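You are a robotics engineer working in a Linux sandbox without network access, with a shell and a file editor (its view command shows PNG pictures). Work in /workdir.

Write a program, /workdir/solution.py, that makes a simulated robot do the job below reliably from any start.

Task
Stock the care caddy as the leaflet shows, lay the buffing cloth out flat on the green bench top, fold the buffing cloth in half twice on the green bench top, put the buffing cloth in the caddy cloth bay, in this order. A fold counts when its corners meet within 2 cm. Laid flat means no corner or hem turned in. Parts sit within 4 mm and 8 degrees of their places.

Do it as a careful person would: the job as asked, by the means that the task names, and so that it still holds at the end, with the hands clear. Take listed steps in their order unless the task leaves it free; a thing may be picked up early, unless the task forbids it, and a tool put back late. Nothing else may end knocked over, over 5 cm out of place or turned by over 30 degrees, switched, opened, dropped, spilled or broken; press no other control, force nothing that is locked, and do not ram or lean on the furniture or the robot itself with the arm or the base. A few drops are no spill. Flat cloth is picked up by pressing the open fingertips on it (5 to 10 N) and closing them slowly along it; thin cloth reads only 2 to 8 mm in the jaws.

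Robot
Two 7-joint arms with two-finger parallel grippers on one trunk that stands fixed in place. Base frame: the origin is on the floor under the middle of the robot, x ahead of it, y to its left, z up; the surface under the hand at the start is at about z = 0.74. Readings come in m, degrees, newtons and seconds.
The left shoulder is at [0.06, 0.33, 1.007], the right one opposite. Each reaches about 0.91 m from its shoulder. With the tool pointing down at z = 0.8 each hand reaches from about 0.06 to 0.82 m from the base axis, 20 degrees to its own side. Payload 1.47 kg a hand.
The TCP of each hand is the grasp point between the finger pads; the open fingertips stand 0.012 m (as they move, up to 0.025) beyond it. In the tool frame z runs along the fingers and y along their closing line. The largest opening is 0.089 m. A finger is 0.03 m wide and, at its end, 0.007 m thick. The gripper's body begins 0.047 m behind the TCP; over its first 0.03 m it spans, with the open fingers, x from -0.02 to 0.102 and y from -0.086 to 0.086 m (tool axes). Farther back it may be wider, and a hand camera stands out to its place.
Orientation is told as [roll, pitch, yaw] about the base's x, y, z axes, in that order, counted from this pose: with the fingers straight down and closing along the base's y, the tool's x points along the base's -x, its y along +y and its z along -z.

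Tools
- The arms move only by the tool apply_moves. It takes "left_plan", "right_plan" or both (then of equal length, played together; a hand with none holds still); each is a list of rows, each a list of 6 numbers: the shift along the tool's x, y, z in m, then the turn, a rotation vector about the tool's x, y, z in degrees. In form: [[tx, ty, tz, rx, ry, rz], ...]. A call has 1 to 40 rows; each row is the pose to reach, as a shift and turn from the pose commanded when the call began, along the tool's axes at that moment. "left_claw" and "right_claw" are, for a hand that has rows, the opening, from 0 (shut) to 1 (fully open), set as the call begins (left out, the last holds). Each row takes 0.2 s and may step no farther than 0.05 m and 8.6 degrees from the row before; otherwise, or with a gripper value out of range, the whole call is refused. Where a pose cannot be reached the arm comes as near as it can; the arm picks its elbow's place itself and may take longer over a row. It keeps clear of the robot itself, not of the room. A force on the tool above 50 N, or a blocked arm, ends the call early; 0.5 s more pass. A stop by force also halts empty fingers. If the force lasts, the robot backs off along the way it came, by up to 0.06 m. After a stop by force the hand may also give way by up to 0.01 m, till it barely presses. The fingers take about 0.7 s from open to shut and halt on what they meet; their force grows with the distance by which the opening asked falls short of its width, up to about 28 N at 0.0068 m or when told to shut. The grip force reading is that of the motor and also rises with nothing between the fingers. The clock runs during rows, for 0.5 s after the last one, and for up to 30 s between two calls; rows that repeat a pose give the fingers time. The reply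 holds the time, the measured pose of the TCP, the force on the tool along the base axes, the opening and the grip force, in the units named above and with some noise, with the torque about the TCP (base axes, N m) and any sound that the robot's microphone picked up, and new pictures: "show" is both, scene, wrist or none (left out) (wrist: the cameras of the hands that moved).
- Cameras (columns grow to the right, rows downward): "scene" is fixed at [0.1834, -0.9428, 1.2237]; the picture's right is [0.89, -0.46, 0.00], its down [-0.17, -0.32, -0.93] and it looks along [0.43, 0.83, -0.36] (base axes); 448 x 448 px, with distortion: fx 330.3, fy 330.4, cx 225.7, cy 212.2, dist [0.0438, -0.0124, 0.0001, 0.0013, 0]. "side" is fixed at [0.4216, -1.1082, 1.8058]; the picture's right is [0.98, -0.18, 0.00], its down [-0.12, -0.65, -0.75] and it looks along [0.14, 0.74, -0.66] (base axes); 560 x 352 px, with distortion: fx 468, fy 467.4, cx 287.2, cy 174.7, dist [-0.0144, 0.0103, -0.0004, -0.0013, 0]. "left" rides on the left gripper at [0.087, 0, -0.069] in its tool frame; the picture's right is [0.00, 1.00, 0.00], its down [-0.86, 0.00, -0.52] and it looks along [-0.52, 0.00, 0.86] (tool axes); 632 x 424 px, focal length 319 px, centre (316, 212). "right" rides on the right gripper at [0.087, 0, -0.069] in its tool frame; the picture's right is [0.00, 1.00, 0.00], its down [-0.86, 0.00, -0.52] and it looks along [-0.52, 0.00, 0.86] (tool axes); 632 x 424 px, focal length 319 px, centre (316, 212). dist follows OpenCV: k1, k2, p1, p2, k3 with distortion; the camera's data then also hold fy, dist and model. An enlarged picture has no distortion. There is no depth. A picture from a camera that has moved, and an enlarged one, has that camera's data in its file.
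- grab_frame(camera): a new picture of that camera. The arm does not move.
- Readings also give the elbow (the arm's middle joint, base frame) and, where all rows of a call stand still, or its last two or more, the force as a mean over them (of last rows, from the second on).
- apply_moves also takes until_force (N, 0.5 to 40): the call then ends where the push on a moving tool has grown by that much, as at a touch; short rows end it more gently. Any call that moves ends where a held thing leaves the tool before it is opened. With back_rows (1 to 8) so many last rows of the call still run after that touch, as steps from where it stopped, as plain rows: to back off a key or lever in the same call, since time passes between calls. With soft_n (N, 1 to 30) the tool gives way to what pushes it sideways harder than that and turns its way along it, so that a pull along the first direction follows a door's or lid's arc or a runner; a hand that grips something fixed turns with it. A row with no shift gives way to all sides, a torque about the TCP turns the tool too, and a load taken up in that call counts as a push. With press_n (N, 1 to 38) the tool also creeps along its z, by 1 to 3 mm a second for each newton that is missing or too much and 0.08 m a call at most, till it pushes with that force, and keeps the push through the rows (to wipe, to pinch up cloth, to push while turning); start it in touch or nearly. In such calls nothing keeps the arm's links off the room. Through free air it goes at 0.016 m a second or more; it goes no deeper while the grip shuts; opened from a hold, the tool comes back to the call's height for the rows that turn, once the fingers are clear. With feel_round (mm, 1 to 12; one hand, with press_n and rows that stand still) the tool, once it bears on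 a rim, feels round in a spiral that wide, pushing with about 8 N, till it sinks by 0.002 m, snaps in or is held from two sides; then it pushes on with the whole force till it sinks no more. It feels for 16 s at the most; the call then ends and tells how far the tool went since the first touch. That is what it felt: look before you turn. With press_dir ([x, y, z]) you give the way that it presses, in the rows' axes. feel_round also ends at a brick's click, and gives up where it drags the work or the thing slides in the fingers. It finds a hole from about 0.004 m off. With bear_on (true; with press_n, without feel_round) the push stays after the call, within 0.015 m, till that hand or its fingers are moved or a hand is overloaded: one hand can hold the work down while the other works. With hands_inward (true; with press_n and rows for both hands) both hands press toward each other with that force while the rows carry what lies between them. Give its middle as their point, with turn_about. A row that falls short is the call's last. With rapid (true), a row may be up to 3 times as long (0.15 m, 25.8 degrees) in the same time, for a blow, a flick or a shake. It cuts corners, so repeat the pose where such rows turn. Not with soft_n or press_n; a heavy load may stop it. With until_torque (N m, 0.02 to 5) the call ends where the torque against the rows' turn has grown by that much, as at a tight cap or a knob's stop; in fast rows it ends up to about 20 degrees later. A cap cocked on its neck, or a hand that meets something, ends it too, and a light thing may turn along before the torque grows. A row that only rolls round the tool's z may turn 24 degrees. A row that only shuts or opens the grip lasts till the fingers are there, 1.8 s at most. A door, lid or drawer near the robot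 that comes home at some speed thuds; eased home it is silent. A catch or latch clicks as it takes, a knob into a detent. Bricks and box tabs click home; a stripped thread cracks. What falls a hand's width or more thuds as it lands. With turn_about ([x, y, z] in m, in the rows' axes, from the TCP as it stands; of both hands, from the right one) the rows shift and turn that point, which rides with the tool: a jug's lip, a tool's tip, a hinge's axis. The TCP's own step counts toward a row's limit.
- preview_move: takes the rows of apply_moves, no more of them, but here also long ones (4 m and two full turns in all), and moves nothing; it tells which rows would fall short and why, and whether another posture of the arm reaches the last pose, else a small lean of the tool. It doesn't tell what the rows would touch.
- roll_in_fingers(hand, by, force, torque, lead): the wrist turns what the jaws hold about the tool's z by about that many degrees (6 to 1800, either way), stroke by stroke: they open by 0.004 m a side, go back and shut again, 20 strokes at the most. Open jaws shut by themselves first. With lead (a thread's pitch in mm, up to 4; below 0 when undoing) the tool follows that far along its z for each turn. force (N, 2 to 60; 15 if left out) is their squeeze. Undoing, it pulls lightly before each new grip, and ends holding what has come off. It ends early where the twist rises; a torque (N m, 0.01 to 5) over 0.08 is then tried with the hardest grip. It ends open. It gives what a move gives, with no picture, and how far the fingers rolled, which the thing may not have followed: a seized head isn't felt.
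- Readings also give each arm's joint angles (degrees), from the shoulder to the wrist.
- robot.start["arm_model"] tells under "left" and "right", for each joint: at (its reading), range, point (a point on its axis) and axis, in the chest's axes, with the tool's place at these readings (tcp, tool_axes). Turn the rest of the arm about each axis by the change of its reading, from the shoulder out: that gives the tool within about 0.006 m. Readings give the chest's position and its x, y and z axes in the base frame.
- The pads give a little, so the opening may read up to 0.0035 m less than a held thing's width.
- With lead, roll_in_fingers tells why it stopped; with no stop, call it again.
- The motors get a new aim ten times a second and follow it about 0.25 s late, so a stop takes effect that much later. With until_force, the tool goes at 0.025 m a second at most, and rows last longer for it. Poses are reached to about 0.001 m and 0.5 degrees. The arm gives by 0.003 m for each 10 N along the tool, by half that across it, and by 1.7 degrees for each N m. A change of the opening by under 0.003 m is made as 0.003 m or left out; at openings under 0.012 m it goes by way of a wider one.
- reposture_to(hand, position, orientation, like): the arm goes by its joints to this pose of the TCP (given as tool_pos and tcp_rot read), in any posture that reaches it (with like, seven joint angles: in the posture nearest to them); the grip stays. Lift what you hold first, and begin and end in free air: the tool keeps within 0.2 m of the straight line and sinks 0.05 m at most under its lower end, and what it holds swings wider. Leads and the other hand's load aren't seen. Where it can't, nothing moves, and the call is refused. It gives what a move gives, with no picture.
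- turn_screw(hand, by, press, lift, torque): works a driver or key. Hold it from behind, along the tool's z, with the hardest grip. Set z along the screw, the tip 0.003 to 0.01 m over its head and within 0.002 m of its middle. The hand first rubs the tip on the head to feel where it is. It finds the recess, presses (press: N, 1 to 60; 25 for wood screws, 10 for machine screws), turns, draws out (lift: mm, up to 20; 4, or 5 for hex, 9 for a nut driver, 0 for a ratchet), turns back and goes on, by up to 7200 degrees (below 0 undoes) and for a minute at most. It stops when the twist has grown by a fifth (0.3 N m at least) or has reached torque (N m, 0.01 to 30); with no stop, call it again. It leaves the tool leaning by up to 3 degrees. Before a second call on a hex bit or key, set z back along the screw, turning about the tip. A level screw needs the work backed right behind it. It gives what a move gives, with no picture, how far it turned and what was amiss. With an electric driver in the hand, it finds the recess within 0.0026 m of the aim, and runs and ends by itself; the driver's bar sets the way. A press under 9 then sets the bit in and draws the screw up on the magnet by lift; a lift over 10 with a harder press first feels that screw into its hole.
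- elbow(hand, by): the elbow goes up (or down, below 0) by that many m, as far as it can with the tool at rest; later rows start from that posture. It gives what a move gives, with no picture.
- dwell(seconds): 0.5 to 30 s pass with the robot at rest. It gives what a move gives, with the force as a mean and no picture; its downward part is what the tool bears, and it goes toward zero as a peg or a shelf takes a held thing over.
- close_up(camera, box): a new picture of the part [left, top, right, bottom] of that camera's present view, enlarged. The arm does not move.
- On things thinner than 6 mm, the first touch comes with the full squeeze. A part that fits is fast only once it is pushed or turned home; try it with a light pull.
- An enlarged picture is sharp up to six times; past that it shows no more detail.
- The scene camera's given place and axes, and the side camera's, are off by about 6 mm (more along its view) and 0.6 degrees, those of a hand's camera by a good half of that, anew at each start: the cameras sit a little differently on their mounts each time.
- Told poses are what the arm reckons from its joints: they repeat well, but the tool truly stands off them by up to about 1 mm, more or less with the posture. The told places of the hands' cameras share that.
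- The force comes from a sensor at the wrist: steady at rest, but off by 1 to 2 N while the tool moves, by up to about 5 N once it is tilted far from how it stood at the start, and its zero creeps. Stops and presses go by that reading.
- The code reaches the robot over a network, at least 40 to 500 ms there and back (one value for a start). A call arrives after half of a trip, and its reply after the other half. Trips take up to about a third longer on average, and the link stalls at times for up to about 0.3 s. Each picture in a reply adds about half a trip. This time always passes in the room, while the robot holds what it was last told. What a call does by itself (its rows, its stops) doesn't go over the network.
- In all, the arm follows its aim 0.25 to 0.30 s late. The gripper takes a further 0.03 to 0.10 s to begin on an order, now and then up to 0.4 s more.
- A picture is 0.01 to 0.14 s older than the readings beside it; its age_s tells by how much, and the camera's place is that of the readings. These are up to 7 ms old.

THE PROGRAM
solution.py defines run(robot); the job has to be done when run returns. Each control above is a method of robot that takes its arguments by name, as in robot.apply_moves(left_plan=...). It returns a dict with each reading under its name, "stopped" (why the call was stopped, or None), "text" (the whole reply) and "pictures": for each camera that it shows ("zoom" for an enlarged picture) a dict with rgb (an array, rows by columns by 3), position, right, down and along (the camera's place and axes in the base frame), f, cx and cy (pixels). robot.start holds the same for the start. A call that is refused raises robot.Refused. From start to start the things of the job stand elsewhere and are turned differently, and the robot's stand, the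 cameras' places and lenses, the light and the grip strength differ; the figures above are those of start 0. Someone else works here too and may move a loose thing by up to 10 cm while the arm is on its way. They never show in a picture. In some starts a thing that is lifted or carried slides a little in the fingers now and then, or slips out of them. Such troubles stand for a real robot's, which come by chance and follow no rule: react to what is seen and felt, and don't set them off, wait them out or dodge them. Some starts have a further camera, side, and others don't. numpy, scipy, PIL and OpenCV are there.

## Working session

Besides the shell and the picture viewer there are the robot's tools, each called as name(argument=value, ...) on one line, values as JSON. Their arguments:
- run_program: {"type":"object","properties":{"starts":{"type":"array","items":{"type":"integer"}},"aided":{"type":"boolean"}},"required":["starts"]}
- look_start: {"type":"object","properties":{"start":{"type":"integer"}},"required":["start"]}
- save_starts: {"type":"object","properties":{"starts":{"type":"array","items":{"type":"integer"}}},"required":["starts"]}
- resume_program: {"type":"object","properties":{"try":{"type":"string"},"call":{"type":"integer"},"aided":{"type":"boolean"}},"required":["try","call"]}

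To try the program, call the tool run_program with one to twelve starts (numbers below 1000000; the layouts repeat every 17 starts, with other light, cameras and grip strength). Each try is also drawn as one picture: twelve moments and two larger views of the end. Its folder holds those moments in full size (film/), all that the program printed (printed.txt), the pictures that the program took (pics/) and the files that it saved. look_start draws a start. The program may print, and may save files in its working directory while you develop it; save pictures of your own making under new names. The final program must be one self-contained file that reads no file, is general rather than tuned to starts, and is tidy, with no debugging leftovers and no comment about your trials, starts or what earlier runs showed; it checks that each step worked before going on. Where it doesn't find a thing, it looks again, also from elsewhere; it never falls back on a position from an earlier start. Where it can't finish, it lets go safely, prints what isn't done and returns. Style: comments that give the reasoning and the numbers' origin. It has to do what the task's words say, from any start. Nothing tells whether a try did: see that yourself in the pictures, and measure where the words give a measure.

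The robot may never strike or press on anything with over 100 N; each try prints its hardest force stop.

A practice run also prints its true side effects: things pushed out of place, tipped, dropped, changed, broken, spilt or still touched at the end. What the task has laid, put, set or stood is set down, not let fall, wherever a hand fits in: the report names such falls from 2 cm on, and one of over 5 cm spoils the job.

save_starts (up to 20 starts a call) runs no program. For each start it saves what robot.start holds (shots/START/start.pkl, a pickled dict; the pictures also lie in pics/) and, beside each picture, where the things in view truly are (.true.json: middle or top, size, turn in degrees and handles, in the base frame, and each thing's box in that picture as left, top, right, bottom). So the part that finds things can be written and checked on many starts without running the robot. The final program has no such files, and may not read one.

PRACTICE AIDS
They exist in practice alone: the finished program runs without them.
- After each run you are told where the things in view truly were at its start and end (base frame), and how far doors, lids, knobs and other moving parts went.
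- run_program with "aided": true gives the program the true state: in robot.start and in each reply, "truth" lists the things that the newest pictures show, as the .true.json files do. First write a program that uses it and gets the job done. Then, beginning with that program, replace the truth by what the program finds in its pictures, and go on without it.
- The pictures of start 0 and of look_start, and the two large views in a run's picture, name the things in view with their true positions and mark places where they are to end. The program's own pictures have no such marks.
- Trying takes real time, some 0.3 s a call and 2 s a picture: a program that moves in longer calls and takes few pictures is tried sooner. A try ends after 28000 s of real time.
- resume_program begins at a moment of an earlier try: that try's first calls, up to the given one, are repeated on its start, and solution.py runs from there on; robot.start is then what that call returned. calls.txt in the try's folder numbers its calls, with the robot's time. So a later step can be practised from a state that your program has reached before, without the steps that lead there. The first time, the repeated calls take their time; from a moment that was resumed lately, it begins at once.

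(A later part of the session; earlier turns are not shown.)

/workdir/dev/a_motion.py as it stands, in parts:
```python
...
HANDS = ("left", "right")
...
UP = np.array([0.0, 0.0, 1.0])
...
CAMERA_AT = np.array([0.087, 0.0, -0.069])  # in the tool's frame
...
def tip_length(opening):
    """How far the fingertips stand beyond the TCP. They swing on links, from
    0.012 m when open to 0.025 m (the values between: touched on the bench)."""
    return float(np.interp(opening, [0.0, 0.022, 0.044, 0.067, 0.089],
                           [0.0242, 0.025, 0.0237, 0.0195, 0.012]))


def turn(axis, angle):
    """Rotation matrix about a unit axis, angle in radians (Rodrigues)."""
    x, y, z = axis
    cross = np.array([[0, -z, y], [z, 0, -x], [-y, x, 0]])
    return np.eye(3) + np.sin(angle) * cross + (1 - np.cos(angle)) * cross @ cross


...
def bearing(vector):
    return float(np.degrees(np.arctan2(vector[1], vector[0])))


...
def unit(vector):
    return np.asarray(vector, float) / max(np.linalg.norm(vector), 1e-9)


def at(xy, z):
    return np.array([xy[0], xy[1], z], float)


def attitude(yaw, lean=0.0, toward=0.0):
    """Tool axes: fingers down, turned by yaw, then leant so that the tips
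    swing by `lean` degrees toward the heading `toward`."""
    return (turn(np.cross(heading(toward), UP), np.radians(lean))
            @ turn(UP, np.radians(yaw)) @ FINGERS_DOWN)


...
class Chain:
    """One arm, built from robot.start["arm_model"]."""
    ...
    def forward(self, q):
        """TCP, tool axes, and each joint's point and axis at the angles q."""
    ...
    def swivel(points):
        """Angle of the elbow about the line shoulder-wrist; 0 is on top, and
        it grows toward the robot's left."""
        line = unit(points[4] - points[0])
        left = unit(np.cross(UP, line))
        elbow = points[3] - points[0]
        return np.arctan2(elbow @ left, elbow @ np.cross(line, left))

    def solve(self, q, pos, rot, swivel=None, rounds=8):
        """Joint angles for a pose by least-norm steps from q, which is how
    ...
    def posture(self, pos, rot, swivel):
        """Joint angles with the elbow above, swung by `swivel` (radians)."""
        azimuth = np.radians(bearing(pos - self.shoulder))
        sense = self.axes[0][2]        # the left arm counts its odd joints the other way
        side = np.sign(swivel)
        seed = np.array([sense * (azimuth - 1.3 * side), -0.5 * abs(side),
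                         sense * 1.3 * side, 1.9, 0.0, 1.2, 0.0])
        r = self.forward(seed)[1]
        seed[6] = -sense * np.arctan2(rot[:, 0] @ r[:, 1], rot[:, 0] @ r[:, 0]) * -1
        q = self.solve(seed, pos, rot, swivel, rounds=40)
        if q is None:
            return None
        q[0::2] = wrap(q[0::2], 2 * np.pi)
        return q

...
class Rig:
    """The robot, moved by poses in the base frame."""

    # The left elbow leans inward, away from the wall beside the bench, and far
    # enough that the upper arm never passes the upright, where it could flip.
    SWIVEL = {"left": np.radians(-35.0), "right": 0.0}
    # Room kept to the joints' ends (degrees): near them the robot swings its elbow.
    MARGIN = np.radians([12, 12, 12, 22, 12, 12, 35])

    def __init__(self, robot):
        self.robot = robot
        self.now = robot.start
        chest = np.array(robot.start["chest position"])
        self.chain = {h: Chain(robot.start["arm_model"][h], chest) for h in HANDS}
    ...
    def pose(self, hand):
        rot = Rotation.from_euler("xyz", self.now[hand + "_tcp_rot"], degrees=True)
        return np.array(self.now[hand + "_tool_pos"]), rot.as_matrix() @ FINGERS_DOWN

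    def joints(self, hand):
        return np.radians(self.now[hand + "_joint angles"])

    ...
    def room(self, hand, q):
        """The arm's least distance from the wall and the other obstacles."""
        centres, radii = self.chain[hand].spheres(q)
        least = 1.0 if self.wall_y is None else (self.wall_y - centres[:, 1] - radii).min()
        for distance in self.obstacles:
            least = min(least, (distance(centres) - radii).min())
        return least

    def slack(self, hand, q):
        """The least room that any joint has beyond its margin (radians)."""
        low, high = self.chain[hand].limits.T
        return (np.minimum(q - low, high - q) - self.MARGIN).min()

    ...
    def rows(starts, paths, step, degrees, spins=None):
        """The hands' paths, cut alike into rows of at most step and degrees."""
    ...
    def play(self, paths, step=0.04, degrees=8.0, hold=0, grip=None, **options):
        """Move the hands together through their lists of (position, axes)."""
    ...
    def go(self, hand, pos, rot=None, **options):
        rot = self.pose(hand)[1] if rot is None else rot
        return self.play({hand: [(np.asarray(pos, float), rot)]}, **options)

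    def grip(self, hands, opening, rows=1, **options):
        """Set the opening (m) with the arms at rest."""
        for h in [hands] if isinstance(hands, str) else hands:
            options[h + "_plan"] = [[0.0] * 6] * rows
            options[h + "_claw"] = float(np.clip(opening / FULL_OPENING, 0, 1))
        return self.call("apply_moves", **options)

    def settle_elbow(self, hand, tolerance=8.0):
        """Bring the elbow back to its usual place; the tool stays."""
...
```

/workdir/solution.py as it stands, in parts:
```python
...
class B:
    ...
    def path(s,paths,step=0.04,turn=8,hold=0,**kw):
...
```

```bash
cd /workdir; sed -i 's/np.radians(-35.0)/np.radians(-30.0)/; s/seed\[6\] = -sense \* np.arctan2(rot\[:, 0\] @ r\[:, 1\], rot\[:, 0\] @ r\[:, 0\]) \* -1/seed[6] = sense * np.arctan2(rot[:, 0] @ r[:, 1], rot[:, 0] @ r[:, 0])/' dev/a_motion.py
cat > dev/dbg.py <<'E'
import time,pickle
class DRig(Rig):
    def __init__(s,robot):
        super().__init__(robot); s.truth={}; s.t0=time.time(); s.n=0; s.note(robot.start)
    def note(s,r):
        for t in r.get('truth') or []: s.truth[t['name']]=t
    def call(s,name,**a):
        r=super().call(name,**a); s.note(r); s.n+=1
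        for l in r['text'].split('\n'):
            if not l.startswith(('left_','right_','clock','chest','stops so far','left joints allow','right joints allow')) and 'times; it has' not in l and 'as much as was asked' not in l: print('   !',s.n,l[:200])
        return r
    def say(s,tag,h):
        r=s.now
        print(f"#{s.n} {tag} t={r['clock']} rt={time.time()-s.t0:.0f} {h[0]} p={r[h+'_tool_pos']} F={r[h+'_wrist_force']} w={r[h+'_gripper_width']} g={r[h+'_finger_force']} sw={np.degrees(Chain.swivel(s.chain[h].forward(s.joints(h))[2])):.0f}",flush=True)
    def pic(s,cam,name=None,box=None):
        r=s.call('close_up',camera=cam,box=box) if box else s.call('grab_frame',camera=cam)
        p=r['pictures']['zoom' if box else cam]
        if name: pickle.dump(dict(pic=p,read={k:v for k,v in s.now.items() if k not in('pictures','text')},truth=s.truth),open(name+'.pkl','wb'))
        return p
    def cloth(s):
        t=s.truth['buffing cloth']; print('  cloth',t['own_corners'],t['lies_open'],t['top_z']); return np.array(t['own_corners'])
E
cat > dev/show.py <<'E'
import sys,cv2,pickle,numpy as np,glob,os
run=sorted(glob.glob(f'runs/{sys.argv[1]}*'))[-1]; names=sys.argv[2:]
cols=3
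if names and names[0].isdigit() and len(names[0])==1: cols=int(names[0]); names=names[1:]
fs=[]
for n in names or ['*']: fs+=sorted(glob.glob(f'{run}/{n}.pkl'))
ims=[]
for f in fs:
    d=pickle.load(open(f,'rb'))
    if not isinstance(d,dict) or 'pic' not in d: continue
    im=d['pic']['rgb'][:,:,::-1]; k=min(500/im.shape[1],336/im.shape[0]); im=cv2.resize(im,None,fx=k,fy=k,interpolation=cv2.INTER_AREA)
    c=np.zeros((336,500,3),np.uint8); c[:im.shape[0],:im.shape[1]]=im[:336,:500]
    cv2.putText(c,os.path.basename(f)[:-4],(5,18),0,0.6,(0,0,255),2); ims.append(c)
while len(ims)%cols: ims.append(ims[0]*0)
cv2.imwrite('v/a.png',np.vstack([np.hstack(ims[k:k+cols]) for k in range(0,len(ims),cols)]))
E
cat > dev/e3.py <<'E'
T=0.74
def pinch(g,h,xy,R,w=0.04,f=6):
    g.go(h,at(xy,T+0.1),R,grip=w)
    g.go(h,at(xy,T+tip_length(w)+0.012),R)
    g.go(h,at(xy,T+tip_length(w)-0.006),R,until_force=3,step=0.004); g.say('touch',h)
    g.grip(h,w,rows=4,press_n=f); g.say('press',h)
    g.grip(h,0,rows=5,press_n=f); g.say('shut',h)
def top(g,name,xy=(0.6,0.2)):
    g.go('left',[xy[0]+0.03,xy[1],1.12],attitude(180,15,0),grip=0.089)
    g.pic('left',name); g.pic('left',name+'z',[150,30,482,252]); return g.cloth()
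def run(robot):
    g=DRig(robot); g.wall_y=0.477
    g.play({'left':[(g.pose('left')[0],attitude(150))],'right':[(g.pose('right')[0],attitude(-120))]})
    for h in HANDS: g.settle_elbow(h); g.say('elbow',h)
    g.go('right',[0.45,-0.22,1.05],attitude(-90,35,60))
    c=top(g,'a0')
    m=np.array(g.truth['buffing cloth']['centre'])
    p=c[3]+0.02*unit(at(m-c[3],0))
    pinch(g,'left',p,attitude(180+bearing(c[3]-m)-90))
    g.pic('left','a1')
    g.go('left',at(p,0.85)); g.say('lift','left'); g.pic('left','a2')
    g.go('left',[0.6,0.22,1.22],attitude(180),step=0.03); g.say('lift','left')
    g.pic('right','a3'); g.pic('scene','a4'); g.cloth()
    g.go('left',[0.6,0.22,1.22],attitude(90),hold=3); g.pic('right','a5'); g.cloth()
    g.play({'left':[(np.array(q),attitude(90)) for q in ([0.72,0.25,1.2],[0.68,0.25,1.08],[0.36+0.08,0.2,0.80],[0.44,0.2,0.772])]},step=0.02); g.say('laid','left')
    g.pic('scene','a6')
    g.grip('left',0.04); g.go('left',[0.44,0.2,0.9])
    top(g,'a7')
E
cat dev/a_motion.py dev/dbg.py dev/e3.py > solution.py
```

```text
(no output)
```

run_program(starts=[14], aided=true)

```text
start 14: the program crashed; ended at 30 s after 15 calls; force stops 0; side effects: ck cloth is still touched; picture: runs/006_start14/film.png
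truly, at the start (base frame, m): guitar polish bottle middle [0.514, -0.398, 0.796], turned -117.0 degrees; lemon oil bottle middle [0.544, -0.291, 0.789], turned 84.0 degrees; fret paste tin middle [0.502, -0.145, 0.753], turned -29.0 degrees; string cleaner stick middle [0.48, -0.262, 0.78], turned -48.0 degrees; fret eraser middle [0.54, -0.241, 0.754], turned -159.0 degrees; dusting brush middle [0.477, -0.01, 0.79], turned -126.0 degrees; buffing cloth middle [0.665, 0.206, 0.757], its own corners [[0.62, 0.21, 0.741], [0.648, 0.113, 0.741], [0.64, 0.216, 0.748], [0.681, 0.338, 0.741]], 22% lying open; green bench top top [0.827, 0.035, 0.74], turned 90.0 degrees; caddy cloth bay top [0.682, -0.136, 0.746], turned 90.0 degrees; care caddy middle [0.682, -0.202, 0.757], turned -90.0 degrees
truly, at the end (base frame, m): guitar polish bottle middle [0.514, -0.398, 0.796], turned -117.0 degrees; lemon oil bottle middle [0.544, -0.291, 0.789], turned 84.0 degrees; fret paste tin middle [0.502, -0.145, 0.753], turned -29.0 degrees; string cleaner stick middle [0.48, -0.262, 0.78], turned -48.0 degrees; fret eraser middle [0.54, -0.241, 0.754], turned -159.0 degrees; dusting brush middle [0.477, -0.01, 0.79], turned -126.0 degrees; buffing cloth middle [0.673, 0.236, 0.77], its own corners [[0.627, 0.223, 0.741], [0.636, 0.112, 0.751], [0.65, 0.26, 0.747], [0.7, 0.329, 0.813]], 20% lying open; green bench top top [0.827, 0.035, 0.74], turned 90.0 degrees; caddy cloth bay top [0.682, -0.136, 0.746], turned 90.0 degrees; care caddy middle [0.682, -0.202, 0.757], turned -90.0 degrees; care kit leaflet middle [0.957, -0.027, 0.873], turned -97.0 degrees
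#2 elbow t=7.5 rt=6 l p=[0.4476, 0.1217, 0.9995] F=[0.0, 0.3, 0.5] w=0.0887 g=0.0 sw=-27
#3 elbow t=9.3 rt=7 r p=[0.427, -0.1781, 1.0708] F=[0.1, 0.1, 0.4] w=0.0887 g=0.0 sw=0
   ! 6 taken
  cloth [[0.62, 0.21, 0.741], [0.648, 0.113, 0.741], [0.64, 0.216, 0.748], [0.681, 0.338, 0.741]] 0.22 0.794
#10 touch t=22.2 rt=21 l p=[0.6783, 0.3176, 0.7682] F=[0.0, 0.5, 1.3] w=0.0403 g=0.0 sw=-40
#11 press t=23.8 rt=24 l p=[0.6788, 0.3184, 0.7672] F=[-1.4, -0.2, 6.3] w=0.0403 g=1.0 sw=-40
#12 shut t=26.4 rt=33 l p=[0.6794, 0.3183, 0.7689] F=[-0.1, 0.2, 6.2] w=0.0059 g=17.2 sw=-40
   ! 13 taken
#14 lift t=29.1 rt=43 l p=[0.6778, 0.3189, 0.8467] F=[-0.2, 0.1, -0.1] w=0.0036 g=28.1 sw=-41
   ! 15 taken
Traceback (most recent call last):
  File "solution.py", line 346, in run
    g.go('left',[0.6,0.22,1.22],attitude(180),step=0.03); g.say('lift','left')
    ~~~~^^^^^^^^^^^^^^^^^^^^^^^^^^^^^^^^^^^^^^^^^^^^^^^^
  File "solution.py", line 284, in go
    return self.play({hand: [(np.asarray(pos, float), rot)]}, **options)
           ~~~~~~~~~^^^^^^^^^^^^^^^^^^^^^^^^^^^^^^^^^^^^^^^^^^^^^^^^^^^^
  File "solution.py", line 264, in play
    raise Failed(f"the {h} arm has no clear way to {np.round(paths[h][-1][0], 3)}")
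<run_path>.Failed: the left arm has no clear way to [0.6  0.22 1.22]
```

```bash
cd /workdir; python3 dev/show.py 006
```

```text
(no output)
```

View /workdir/v/a.png

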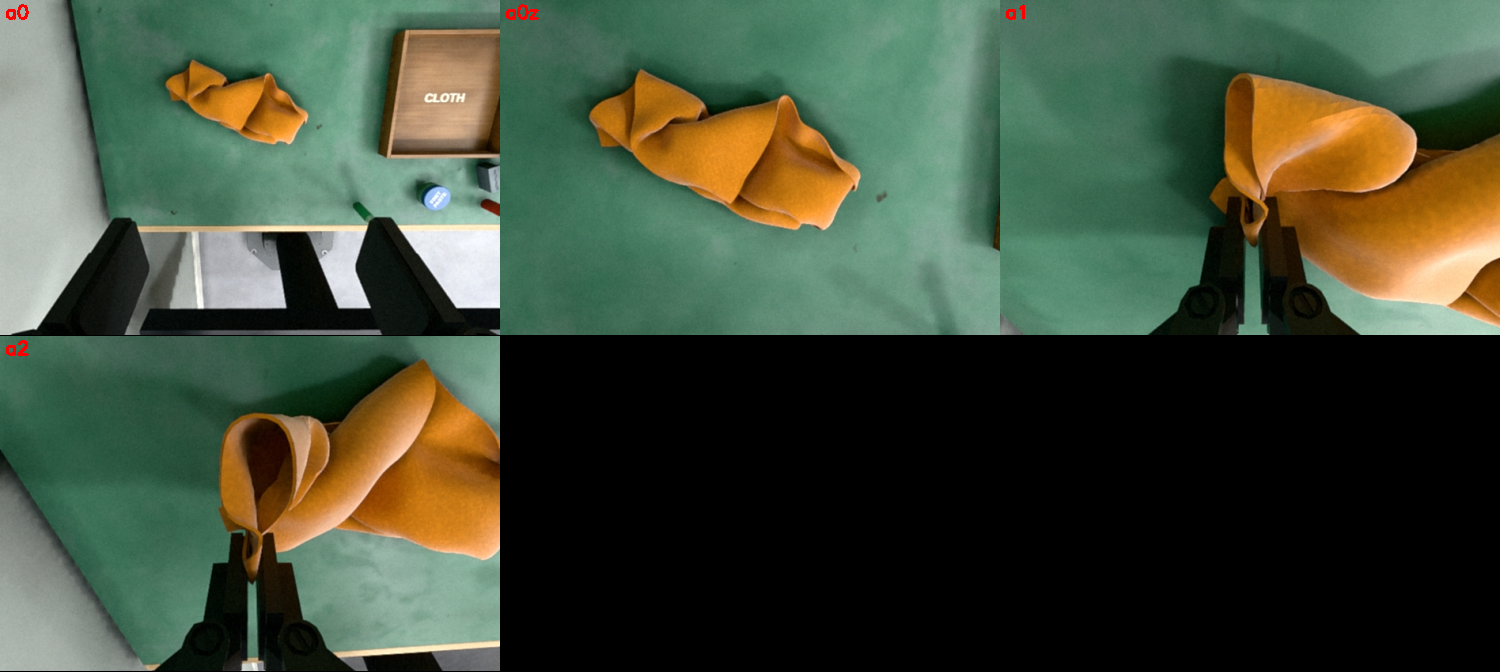

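```bash
cd /workdir; sed -i "s/'stops so far','left joints allow'/'stops so far','taken','left joints allow'/" dev/dbg.py
python3 - <<'E'
s=open('/workdir/dev/e3.py').read()
s=s[:s.index('def run(robot)')]
open('/workdir/dev/e3h.py','w').write(s)
E
cat > dev/e3.py <<'E'
def run(robot):
    print(robot.start.keys())
    g=DRig(robot); g.wall_y=0.477
    g.go('left',[0.58,0.22,1.2],attitude(180,25,0),step=0.04); g.say('lift','left')
    g.pic('right','a3'); g.pic('scene','a4'); g.cloth()
    g.go('left',[0.58,0.22,1.2],attitude(90,25,0),hold=3); g.pic('right','a5'); g.cloth()
    g.play({'left':[(np.array(q),attitude(90,l,0)) for q,l in (([0.75,0.25,1.16],30),([0.72,0.25,1.08],30),([0.48,0.2,0.82],0),([0.46,0.2,0.772],0))]},step=0.03); g.say('laid','left')
    g.pic('scene','a6')
    g.grip('left',0.04); g.go('left',[0.46,0.2,0.9])
    top(g,'a7')
E
cat dev/a_motion.py dev/dbg.py dev/e3h.py dev/e3.py > solution.py
```

```text
(no output)
```

resume_program(try="006_start14", call=15, aided=true)

```text
start 14: the program crashed; ended at 38 s after 5 calls; force stops 0; side effects: ck cloth is still touched; picture: runs/007_start14/film.png
truly, at the start (base frame, m): guitar polish bottle middle [0.514, -0.398, 0.796], turned -117.0 degrees; lemon oil bottle middle [0.544, -0.291, 0.789], turned 84.0 degrees; fret paste tin middle [0.502, -0.145, 0.753], turned -29.0 degrees; string cleaner stick middle [0.48, -0.262, 0.78], turned -48.0 degrees; fret eraser middle [0.54, -0.241, 0.754], turned -159.0 degrees; dusting brush middle [0.477, -0.01, 0.79], turned -126.0 degrees; buffing cloth middle [0.665, 0.206, 0.757], its own corners [[0.62, 0.21, 0.741], [0.648, 0.113, 0.741], [0.64, 0.216, 0.748], [0.681, 0.338, 0.741]], 22% lying open; green bench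 top top [0.827, 0.035, 0.74], turned 90.0 degrees; caddy cloth bay top [0.682, -0.136, 0.746], turned 90.0 degrees; care caddy middle [0.682, -0.202, 0.757], turned -90.0 degrees
truly, at the end (base frame, m): guitar polish bottle middle [0.514, -0.398, 0.796], turned -117.0 degrees; lemon oil bottle middle [0.544, -0.291, 0.789], turned 84.0 degrees; fret paste tin middle [0.502, -0.145, 0.753], turned -29.0 degrees; string cleaner stick middle [0.48, -0.262, 0.78], turned -48.0 degrees; fret eraser middle [0.54, -0.241, 0.754], turned -159.0 degrees; dusting brush middle [0.477, -0.01, 0.79], turned -126.0 degrees; buffing cloth middle [0.589, 0.202, 1.049], its own corners [[0.649, 0.168, 0.932], [0.543, 0.188, 0.888], [0.61, 0.239, 1.08], [0.608, 0.196, 1.179]], 11% lying open; green bench top top [0.827, 0.035, 0.74], turned 90.0 degrees; caddy cloth bay top [0.682, -0.136, 0.746], turned 90.0 degrees; care caddy middle [0.682, -0.202, 0.757], turned -90.0 degrees
dict_keys(['stopped', 'text', 'clock', 'left_tool_pos', 'left_tcp_rot', 'left_wrist_force', 'left_wrist_torque', 'left_gripper_width', 'left_finger_force', 'left_joint angles', 'left_elbow', 'right_tool_pos', 'right_tcp_rot', 'right_wrist_force', 'right_wrist_torque', 'right_gripper_width', 'right_finger_force', 'right_joint angles', 'right_elbow', 'chest position', 'chest axes', 'taken', 'truth', 'pictures', 'arm_model'])
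#1 lift t=32.6 rt=11 l p=[0.5792, 0.2199, 1.1996] F=[-0.2, 0.1, -0.1] w=0.0036 g=28.3 sw=-37
  cloth [[0.707, 0.266, 0.957], [0.587, 0.17, 0.91], [0.588, 0.205, 1.088], [0.612, 0.235, 1.181]] 0.1 1.212
  cloth [[0.651, 0.164, 0.934], [0.538, 0.184, 0.889], [0.617, 0.234, 1.081], [0.608, 0.196, 1.179]] 0.1 1.198
Traceback (most recent call last):
  File "solution.py", line 341, in run
    g.play({'left':[(np.array(q),attitude(90,l,0)) for q,l in (([0.75,0.25,1.16],30),([0.72,0.25,1.08],30),([0.48,0.2,0.82],0),([0.46,0.2,0.772],0))]},step=0.03); g.say('laid','left')
    ~~~~~~^^^^^^^^^^^^^^^^^^^^^^^^^^^^^^^^^^^^^^^^^^^^^^^^^^^^^^^^^^^^^^^^^^^^^^^^^^^^^^^^^^^^^^^^^^^^^^^^^^^^^^^^^^^^^^^^^^^^^^^^^^^^^^^^^^^^^^^^^^^^^^^^^^^^^^^
  File "solution.py", line 264, in play
    raise Failed(f"the {h} arm has no clear way to {np.round(paths[h][-1][0], 3)}")
<run_path>.Failed: the left arm has no clear way to [0.46  0.2   0.772]
```

```bash
cd /workdir; python3 dev/show.py 007
```

```text
(no output)
```

View /workdir/v/a.png

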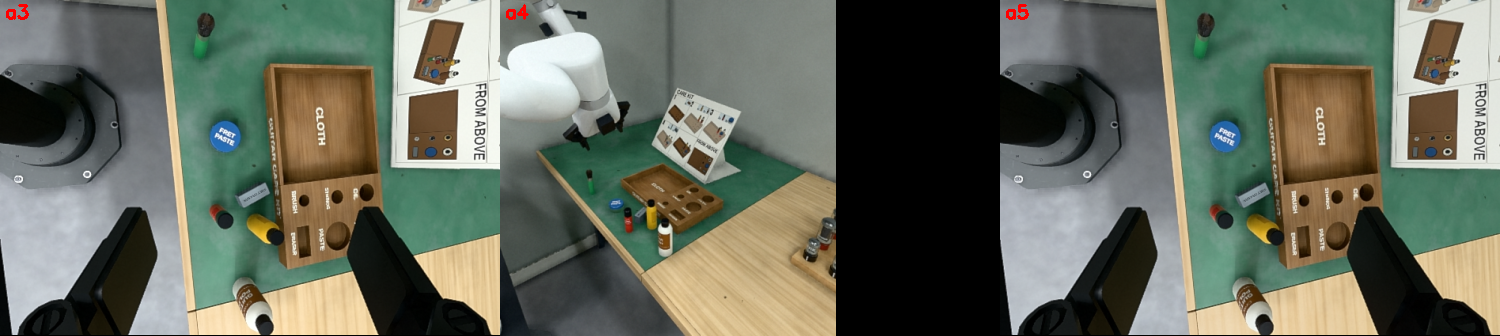

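```bash
cd /workdir; cat >> dev/dbg.py <<'E'
    def play(s,paths,**k):
        try: return super().play(paths,**k)
        except Failed:
            for h in paths:
                q=s.joints(h)
                for p,r in s.rows({h:s.pose(h)},{h:paths[h]},0.04,10.)[h]:
                    q2=s.chain[h].solve(q,p,r)
                    if q2 is None or s.slack(h,q2)<0 or s.room(h,q2)<0.008:
                        print('   WHY',h,p.round(3),np.degrees(q).round(),None if q2 is None else (round(s.slack(h,q2),2),round(s.room(h,q2),3))); break
                    q=q2
            raise
E
cat > dev/e3.py <<'E'
def run(robot):
    g=DRig(robot); g.wall_y=0.477
    g.go('right',[0.55,-0.2,1.08],attitude(90,45,90))
    g.pic('right','a3'); g.cloth()
    g.go('left',[0.58,0.22,1.2],attitude(180,25,0),hold=3); g.pic('right','a5'); g.cloth()
    g.go('right',[0.45,-0.25,1.08],attitude(90,45,80))
    g.play({'left':[(np.array(q),attitude(180,l,0)) for q,l in (([0.72,0.25,1.10],30),([0.72,0.25,1.06],30),([0.48,0.2,0.82],0),([0.46,0.2,0.772],0))]},step=0.03); g.say('laid','left')
    g.pic('right','a6')
    g.grip('left',0.04); g.go('left',[0.46,0.2,0.9])
    top(g,'a7')
E
cat dev/a_motion.py dev/dbg.py dev/e3h.py dev/e3.py > solution.py; python3 -c "import mujoco; print(mujoco.__version__)"
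```

```text
3.10.0
```

resume_program(try="007_start14", call=20, aided=true)

```text
start 14: the program ran to its end; ended at 63 s after 12 calls; force stops 0; side effects: none; picture: runs/008_start14/film.png
truly, at the start (base frame, m): guitar polish bottle middle [0.514, -0.398, 0.796], turned -117.0 degrees; lemon oil bottle middle [0.544, -0.291, 0.789], turned 84.0 degrees; fret paste tin middle [0.502, -0.145, 0.753], turned -29.0 degrees; string cleaner stick middle [0.48, -0.262, 0.78], turned -48.0 degrees; fret eraser middle [0.54, -0.241, 0.754], turned -159.0 degrees; dusting brush middle [0.477, -0.01, 0.79], turned -126.0 degrees; buffing cloth middle [0.665, 0.206, 0.757], its own corners [[0.62, 0.21, 0.741], [0.648, 0.113, 0.741], [0.64, 0.216, 0.748], [0.681, 0.338, 0.741]], 22% lying open; green bench top top [0.827, 0.035, 0.74], turned 90.0 degrees; caddy cloth bay top [0.682, -0.136, 0.746], turned 90.0 degrees; care caddy middle [0.682, -0.202, 0.757], turned -90.0 degrees
truly, at the end (base frame, m): guitar polish bottle middle [0.514, -0.398, 0.796], turned -117.0 degrees; lemon oil bottle middle [0.544, -0.291, 0.789], turned 84.0 degrees; fret paste tin middle [0.502, -0.145, 0.753], turned -29.0 degrees; string cleaner stick middle [0.48, -0.262, 0.78], turned -48.0 degrees; fret eraser middle [0.54, -0.241, 0.754], turned -159.0 degrees; dusting brush middle [0.477, -0.01, 0.79], turned -126.0 degrees; buffing cloth middle [0.587, 0.198, 0.75], its own corners [[0.703, 0.276, 0.757], [0.709, 0.174, 0.741], [0.507, 0.215, 0.741], [0.472, 0.236, 0.75]], 36% lying open; green bench top top [0.827, 0.035, 0.74], turned 90.0 degrees; caddy cloth bay top [0.682, -0.136, 0.746], turned 90.0 degrees; care caddy middle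 [0.682, -0.202, 0.757], turned -90.0 degrees
  cloth [[0.648, 0.165, 0.933], [0.542, 0.186, 0.889], [0.612, 0.237, 1.08], [0.608, 0.196, 1.179]] 0.11 1.198
  cloth [[0.704, 0.25, 0.951], [0.602, 0.163, 0.904], [0.586, 0.219, 1.079], [0.614, 0.234, 1.181]] 0.1 1.212
#6 laid t=55.1 rt=38 l p=[0.4616, 0.1996, 0.7746] F=[-1.4, -0.1, 7.6] w=0.0032 g=27.9 sw=-27
  cloth [[0.703, 0.276, 0.757], [0.709, 0.174, 0.741], [0.507, 0.215, 0.741], [0.472, 0.236, 0.75]] 0.36 0.781
```

```bash
cd /workdir; tail -8 runs/007_start14/calls.txt; python3 dev/show.py 008
```

```text
13 26.8 s grab_frame
14 29.1 s apply_moves
15 29.4 s grab_frame
16 32.6 s apply_moves
17 32.9 s grab_frame
18 33.4 s grab_frame
19 37.4 s apply_moves
20 37.7 s grab_frame
```

View /workdir/v/a.png

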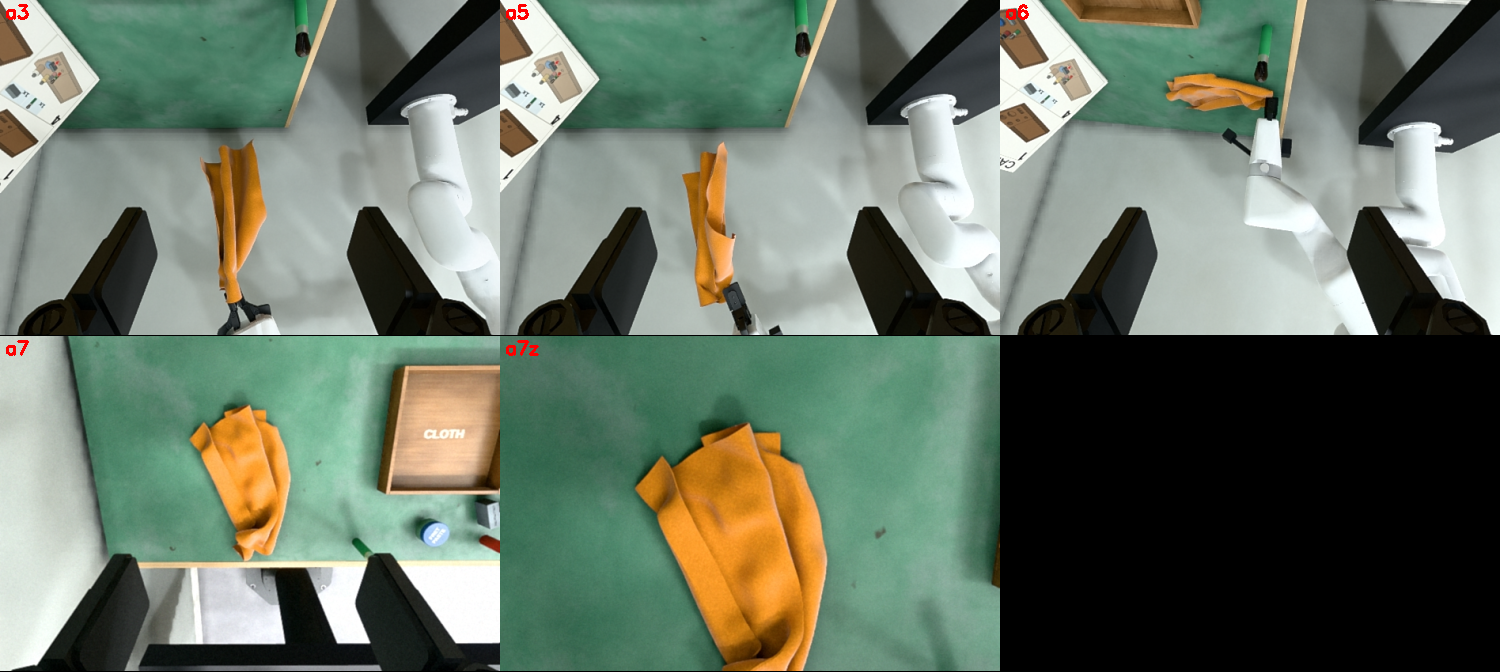

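```bash
cd /workdir; cat > dev/b_view.py <<'E'


# ---------------------------------------------------------------------------
# Pictures
# ---------------------------------------------------------------------------
class View:
    """A picture with its camera. `mount` is how the hand camera truly sits
    against its told place: a shift (m) and a turn (radians) in its own axes."""

    def __init__(self, picture, mount=np.zeros(6)):
        self.rgb = np.ascontiguousarray(picture["rgb"])
        self.f, self.middle = picture["f"], np.array([picture["cx"], picture["cy"]])
        axes = np.column_stack([picture["right"], picture["down"], picture["along"]])
        self.told = np.array(picture["position"]), Rotation.from_matrix(axes).as_matrix()
        self.seat(mount)

    def seat(self, mount):
        pos, axes = self.told
        self.pos = pos + axes @ mount[:3]
        self.axes = axes @ Rotation.from_rotvec(mount[3:]).as_matrix()

    def project(self, points):
        local = (np.asarray(points) - self.pos) @ self.axes
        return self.f * local[..., :2] / np.maximum(local[..., 2:], 1e-3) + self.middle - 0.5

    def onto(self, pixels, z):
        """Where the rays through these pixels meet the level z."""
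        flat = (np.asarray(pixels, float) + 0.5 - self.middle) / self.f
        rays = np.concatenate([flat, np.ones(flat.shape[:-1] + (1,))], -1) @ self.axes.T
        return self.pos + rays * (z - self.pos[2]) / rays[..., 2:]

    def inside(self, pixels, border=0):
        height, width = self.rgb.shape[:2]
        return ((pixels[..., 0] >= border) & (pixels[..., 0] <= width - 1 - border)
                & (pixels[..., 1] >= border) & (pixels[..., 1] <= height - 1 - border))

    def sample(self, image, pixels):
        """The image's values at these pixels (any shape), 0 outside."""
        flat = np.asarray(pixels, np.float32).reshape(-1, 2)
        padded = np.vstack([flat, np.zeros((-len(flat) % 1000, 2), np.float32)]).reshape(-1, 1000, 2)
        values = cv2.remap(image, np.clip(padded, -9, 9000), None, cv2.INTER_LINEAR)
        return values.reshape((-1,) + image.shape[2:])[:len(flat)].reshape(
            pixels.shape[:-1] + image.shape[2:])


def level_grid(low, high, cell, z):
    """Points of a level grid; the first index runs along x, the second along y."""
    x, y = np.meshgrid(np.arange(low[0], high[0], cell), np.arange(low[1], high[1], cell),
                       indexing="ij")
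    return np.stack([x, y, np.full_like(x, z)], -1)
E
cat > dev/t_rect.py <<'E'
import sys,pickle
exec(open('dev/a_motion.py').read()+open('dev/b_view.py').read())
out=[]
for k in (0,2,4):
    v=View(pickle.load(open(f'runs/004_start0/c{k}.pkl','rb'))['pic'])
    G=level_grid((0.532-.12,-0.202-.18),(0.532+.12,-0.202+0.0),0.0004,0.774)
    im=v.sample(v.rgb,v.project(G))[:,:,::-1].copy()
    for i in range(0,600,50): cv2.line(im,(0,i),(8,i),(0,0,255)); cv2.putText(im,'%d'%(i*.4-120),(10,i+4),0,0.4,(0,0,255))
    for i in range(0,450,50): cv2.line(im,(i,0),(i,8),(0,0,255)); cv2.putText(im,'%d'%(i*.4-180),(i-12,20),0,0.4,(0,0,255))
    out.append(im)
cv2.imwrite('v/a.png',np.hstack(out))
E
python3 dev/t_rect.py
```

```text
(no output)
```

View /workdir/v/a.png

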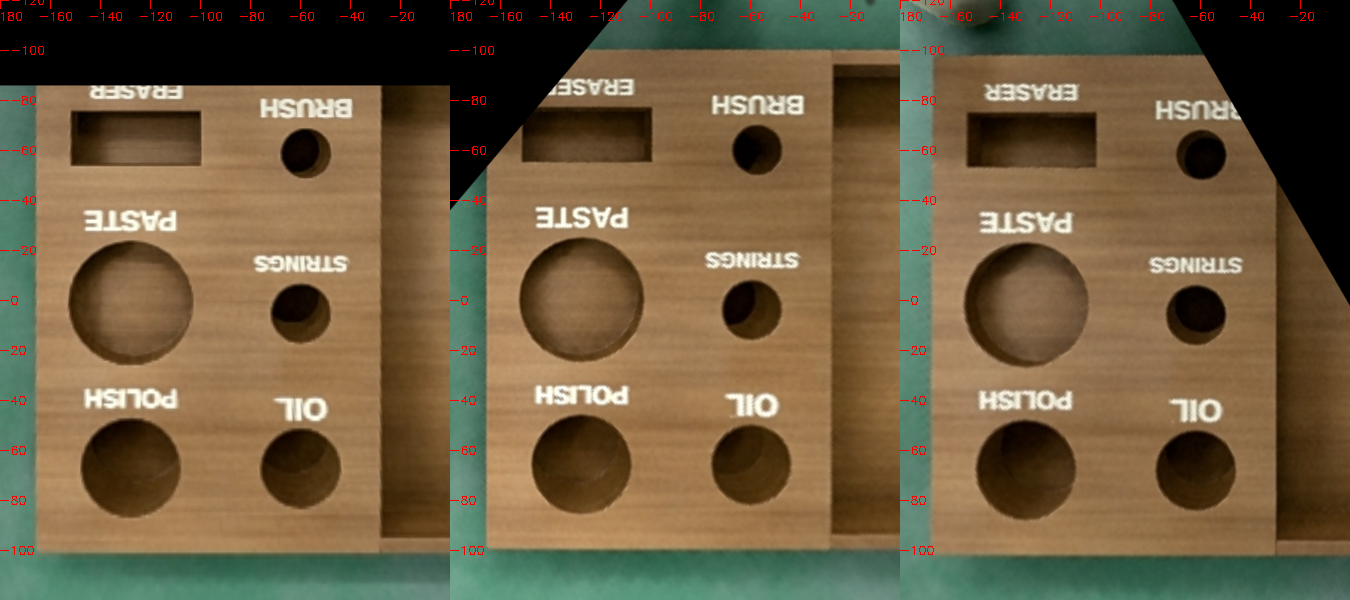

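```bash
cd /workdir; cat >> dev/b_view.py <<'E'


def find_edges(view, image, points, outward, reach, signed=True):
    """Look for a step in `image` across a model's outline. `points` lie on the
    outline, `outward` points off it. Gives, for each point, the step's pixel,
    the outline's normal in the picture and the step's strength (0: none).
    A signed step has to rise outward; else any change of colour counts."""
    pixels = view.project(points[:, 0])
    along = view.project(points[:, 1]) - pixels
    normals = np.stack([along[:, 1], -along[:, 0]], 1)
    normals /= np.maximum(np.linalg.norm(normals, axis=1, keepdims=True), 1e-9)
    off = view.project(points[:, 0] + 0.001 * outward) - pixels
    normals *= np.where((normals * off).sum(1) < 0, -1, 1)[:, None]
    offsets = np.arange(-reach - 1, reach + 1.01, 0.5)
    lines = pixels[:, None] + offsets[:, None] * normals[:, None]
    profile = view.sample(image, lines)
    slope = profile[:, 2:] - profile[:, :-2]
    slope = slope if signed else np.linalg.norm(slope, axis=-1)
    # Of two like steps the nearer is preferred.
    best = np.argmax((slope * (1 - 0.4 * (offsets[1:-1] / (reach + 1)) ** 2))[:, 1:-1], axis=1) + 1
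    index = np.arange(len(best))
    before, peak, after = (slope[index, best + k] for k in (-1, 0, 1))
    shift = np.clip(0.25 * (after - before) / np.maximum(2 * peak - before - after, 1e-6), -0.5, 0.5)
    seen = view.inside(lines[:, 0], 1) & view.inside(lines[:, -1], 1) & (peak >= before) & (peak >= after)
    found = pixels + (offsets[best + 1] + shift)[:, None] * normals
    return found, normals, np.where(seen, np.maximum(peak, 0), 0)


def circle_outline(centre, radius, count):
    """Points on a level circle (each with a second one a little along it), and their outward directions."""
    angles = np.arange(count) * 2 * np.pi / count
    out = np.stack([np.cos(angles), np.sin(angles), np.zeros(count)], 1)
    points = np.asarray(centre) + radius * out
    return np.stack([points, points + 0.001 * np.cross(UP, out)], 1), out


def line_outline(start, end, outward, count):
    start, end = np.asarray(start, float), np.asarray(end, float)
    points = start + np.linspace(0.1, 0.9, count)[:, None] * (end - start)
    return np.stack([points, points + 0.001 * unit(end - start)], 1), np.tile(outward, (count, 1))


def joined(parts):
    return np.concatenate([p[0] for p in parts]), np.concatenate([p[1] for p in parts])
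E
cat > dev/t_cad.py <<'E'
import sys,pickle
exec(open('dev/a_motion.py').read()+open('dev/b_view.py').read())
np.set_printoptions(precision=2,suppress=True,linewidth=150)
names=[f'c{k}' for k in range(7)]+['f0.75']
V=[View(pickle.load(open(f'runs/004_start0/{n}.pkl','rb'))['pic']) for n in names]
x0=np.r_[np.zeros(6), 0.532,-0.202,0, np.array([66,-128,20, 66,-60,16, 0,-128,25, 4,-60,12, -60,-58,10, -66,-126,11,26, -28])/1000]
def model(x):
    parts=[]
    for k in range(5): parts.append(circle_outline([x[9+3*k],x[10+3*k],0],x[11+3*k],40))
    cx,cy,a,b=x[24:28]
    for s in(1,-1):
        parts.append(line_outline([cx+s*a,cy-b,0],[cx+s*a,cy+b,0],[s,0,0],14)); parts.append(line_outline([cx-a,cy+s*b,0],[cx+a,cy+s*b,0],[0,s,0],6))
    parts.append(line_outline([-.09,x[28],0],[.09,x[28],0],[0,-1,0],20))
    n=sum(len(p[0]) for p in parts)
    for s in(1,-1):
        parts.append(line_outline([s*.1,-.166,0],[s*.1,.166,0],[s,0,0],40)); parts.append(line_outline([-.1,s*.166,0],[.1,s*.166,0],[0,s,0],30))
    P,O=joined(parts); R=turn(UP,x[8])
    return P@R.T+[x[6],x[7],0.774],O@R.T,n
x=x0.copy()
for reach in (6,3,2,1.5):
    obs=[]; P,O,n=model(x)
    for v in V:
        v.seat(x[:6]); im=cv2.GaussianBlur(v.rgb.astype(np.float32),(0,0),0.7)
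        f,N,w=find_edges(v,im[:,:,0].copy(),P[:n],O[:n],reach)
        f2,N2,w2=find_edges(v,(im[:,:,1]-im[:,:,0]),P[n:],O[n:],reach)
        w2=w2*(((v.pos-P[n:,0])*O[n:]).sum(1)<-0.005)
        obs.append((np.r_[f,f2],np.r_[N,N2],np.r_[w,w2]>8))
    def res(x):
        P,O,n=model(x); r=[]
        for v,(f,N,w) in zip(V,obs):
            v.seat(x[:6]); r.append(((v.project(P[:,0])-f)*N).sum(1)[w])
        return np.concatenate(r)
    s=optimize.least_squares(res,x,loss='soft_l1',f_scale=0.3,x_scale=0.001); x=s.x
    print(np.median(abs(s.fun)),len(s.fun),x[:3]*1e3,np.degrees(x[3:6]),x[6:8]*1e3,np.degrees(x[8]))
print(x[9:24].reshape(5,3)*1e3,x[24:]*1e3)
P,O,n=model(x)
for v,(f,N,w) in zip(V,obs):
    r=((v.project(P[:,0])-f)*N).sum(1); print(np.median(abs(r[w])))
pickle.dump(x[:6],open('v/mount0.pkl','wb'))
E
python3 dev/t_cad.py
cat > dev/e4.py <<'E'
def run(robot):
    g=DRig(robot); g.wall_y=0.477
    g.play({'left':[(g.pose('left')[0],attitude(150))],'right':[(g.pose('right')[0],attitude(-120))]})
    for h in HANDS: g.settle_elbow(h)
    g.go('left',[0.45,0.3,1.1])
    for n,t in g.truth.items():
        if 'bottle' in n or 'tin' in n or 'stick' in n or 'eraser' in n or 'brush' in n:
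            c=np.array(t['centre']); nm=n.replace(' ','_')
            for k,(yaw,lean,d) in enumerate(((90,35,0.2),(-180,0,0.2))):
                R=attitude(yaw,lean,yaw); al=R@np.array([-0.518,0,0.855])
                al2=turn(R[:,1],np.radians(10))@al
                p=c-al2*d-R@CAMERA_AT; p[2]=max(p[2],0.88)
                try:
                    g.go('right',at(g.pose('right')[0],0.96)); g.go('right',at(p,0.96),R); g.go('right',p,R)
                except Failed as e: print(e); continue
                v=View(g.pic('right',f'{nm}{k}')); u=v.project(c); s=t['size'][2]*0.6+0.015; s=s*319/np.linalg.norm(v.pos-c)
                g.pic('right',f'{nm}{k}z',[int(np.clip(a,0,b)) for a,b in zip((u[0]-s*1.5,u[1]-s,u[0]+s*1.5,u[1]+s),(632,424,632,424))])
    g.go('right',[0.45,-0.15,1.05],attitude(90,55,90))
    g.go('left',[0.45,0.2,1.0],attitude(180)); g.pic('right','g0')
    g.go('left',[0.45,0.2,1.0],attitude(90)); g.pic('right','g1')
    g.grip('left',0.03); g.pic('right','g2')
E
cat dev/a_motion.py dev/b_view.py dev/dbg.py dev/e4.py > solution.py
```

```text
0.12418585339209913 2520 [-0.21 -1.7  -0.56] [-0.14 -0.22 -0.13] [ 532.13 -203.37] -0.05219028142872798
0.11665792286093765 2570 [-0.17 -1.72 -0.56] [-0.14 -0.23 -0.13] [ 532.15 -203.36] -0.05246445299960454
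0.10865571962291969 2550 [-0.15 -1.71 -0.57] [-0.14 -0.23 -0.14] [ 532.12 -203.37] -0.04471290978591919
0.10350525471634109 2472 [-0.17 -1.69 -0.6 ] [-0.14 -0.23 -0.14] [ 532.13 -203.38] -0.045292330108128255
[[  65.96 -127.95   19.88]
 [  65.95  -59.99   15.87]
 [  -0.05 -127.95   24.88]
 [   4.02  -59.98   11.86]
 [ -59.99  -57.99    9.88]] [ -65.99 -125.89   11.05   25.95  -28.13]
0.10006847650921644
0.1908368736125028
0.09143745109540655
0.11114076396971706
0.10065826316679807
0.1478182369759542
0.08163401995139222
0.08923611569611205
```

run_program(starts=[0], aided=true)

```text
start 0: the program crashed; ended at 28 s after 14 calls; force stops 0; side effects: none; picture: runs/009_start0/film.png
truly, at the start (base frame, m): guitar polish bottle middle [0.393, -0.368, 0.796], turned -91.0 degrees; lemon oil bottle middle [0.301, -0.284, 0.789], turned 161.0 degrees; fret paste tin middle [0.343, -0.108, 0.753], turned 46.0 degrees; string cleaner stick middle [0.376, -0.269, 0.78], turned 45.0 degrees; fret eraser middle [0.445, 0.059, 0.754], turned -123.0 degrees; dusting brush middle [0.466, -0.008, 0.79], turned -83.0 degrees; buffing cloth middle [0.529, 0.203, 0.759], its own corners [[0.486, 0.209, 0.741], [0.553, 0.142, 0.741], [0.571, 0.149, 0.801], [0.549, 0.329, 0.742]], 25% lying open; green bench top top [0.678, 0.035, 0.74], turned 90.0 degrees; caddy cloth bay top [0.532, -0.136, 0.746], turned 90.0 degrees; care caddy middle [0.532, -0.202, 0.757], turned -90.0 degrees
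truly, at the end (base frame, m): guitar polish bottle middle [0.393, -0.368, 0.796], turned -91.0 degrees; lemon oil bottle middle [0.301, -0.284, 0.789], turned 161.0 degrees; fret paste tin middle [0.343, -0.108, 0.753], turned 46.0 degrees; string cleaner stick middle [0.376, -0.269, 0.78], turned 45.0 degrees; fret eraser middle [0.445, 0.059, 0.754], turned -123.0 degrees; dusting brush middle [0.466, -0.008, 0.79], turned -83.0 degrees; buffing cloth middle [0.529, 0.203, 0.759], its own corners [[0.486, 0.209, 0.741], [0.553, 0.142, 0.741], [0.571, 0.149, 0.801], [0.549, 0.329, 0.742]], 25% lying open; green bench top top [0.678, 0.035, 0.74], turned 90.0 degrees; caddy cloth bay top [0.532, -0.136, 0.746], turned 90.0 degrees; care caddy middle [0.532, -0.202, 0.757], turned -90.0 degrees; preamp valve middle [0.631, -0.66, 0.786], turned -90.0 degrees; power valve middle [0.695, -0.66, 0.801], turned -90.0 degrees
Traceback (most recent call last):
  File "solution.py", line 435, in run
    for n,t in g.truth.items():
               ~~~~~~~~~~~~~^^
RuntimeError: dictionary changed size during iteration
```

```bash
cd /workdir; python3 dev/show.py 009 4 '*z' 'g?'
```

```text
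(no output)
```

View /workdir/v/a.png

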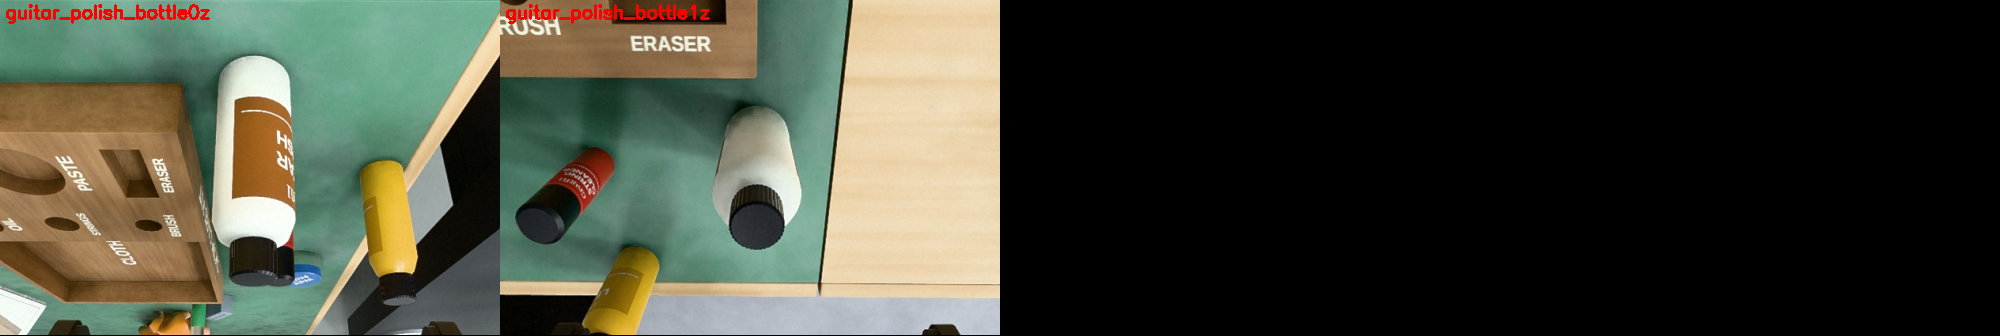

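```bash
cd /workdir; sed -i 's/in g.truth.items():/in list(g.truth.items()):/; s/((90,35,0.2),(-180,0,0.2))/((90,45,0.2),)/' dev/e4.py; cat dev/a_motion.py dev/b_view.py dev/dbg.py dev/e4.py > solution.py
```

```text
(no output)
```

run_program(starts=[0], aided=true)

```text
start 0: the program ran to its end; ended at 61 s after 38 calls; force stops 0; side effects: none; picture: runs/010_start0/film.png
truly, at the start (base frame, m): guitar polish bottle middle [0.393, -0.368, 0.796], turned -91.0 degrees; lemon oil bottle middle [0.301, -0.284, 0.789], turned 161.0 degrees; fret paste tin middle [0.343, -0.108, 0.753], turned 46.0 degrees; string cleaner stick middle [0.376, -0.269, 0.78], turned 45.0 degrees; fret eraser middle [0.445, 0.059, 0.754], turned -123.0 degrees; dusting brush middle [0.466, -0.008, 0.79], turned -83.0 degrees; buffing cloth middle [0.529, 0.203, 0.759], its own corners [[0.486, 0.209, 0.741], [0.553, 0.142, 0.741], [0.571, 0.149, 0.801], [0.549, 0.329, 0.742]], 25% lying open; green bench top top [0.678, 0.035, 0.74], turned 90.0 degrees; caddy cloth bay top [0.532, -0.136, 0.746], turned 90.0 degrees; care caddy middle [0.532, -0.202, 0.757], turned -90.0 degrees
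truly, at the end (base frame, m): guitar polish bottle middle [0.393, -0.368, 0.796], turned -91.0 degrees; lemon oil bottle middle [0.301, -0.284, 0.789], turned 161.0 degrees; fret paste tin middle [0.343, -0.108, 0.753], turned 46.0 degrees; string cleaner stick middle [0.376, -0.269, 0.78], turned 45.0 degrees; fret eraser middle [0.445, 0.059, 0.754], turned -123.0 degrees; dusting brush middle [0.466, -0.008, 0.79], turned -83.0 degrees; buffing cloth middle [0.529, 0.203, 0.759], its own corners [[0.486, 0.209, 0.741], [0.553, 0.142, 0.741], [0.571, 0.149, 0.801], [0.549, 0.329, 0.742]], 25% lying open; green bench top top [0.678, 0.035, 0.74], turned 90.0 degrees; caddy cloth bay top [0.532, -0.136, 0.746], turned 90.0 degrees; care caddy middle [0.532, -0.202, 0.757], turned -90.0 degrees
   WHY right [ 0.343 -0.181  0.907] [  6. -30.  -5. 159.  50.  62.  62.] (np.float64(-0.02), np.float64(0.666))
the right arm has no clear way to [ 0.343 -0.181  0.88 ]
```

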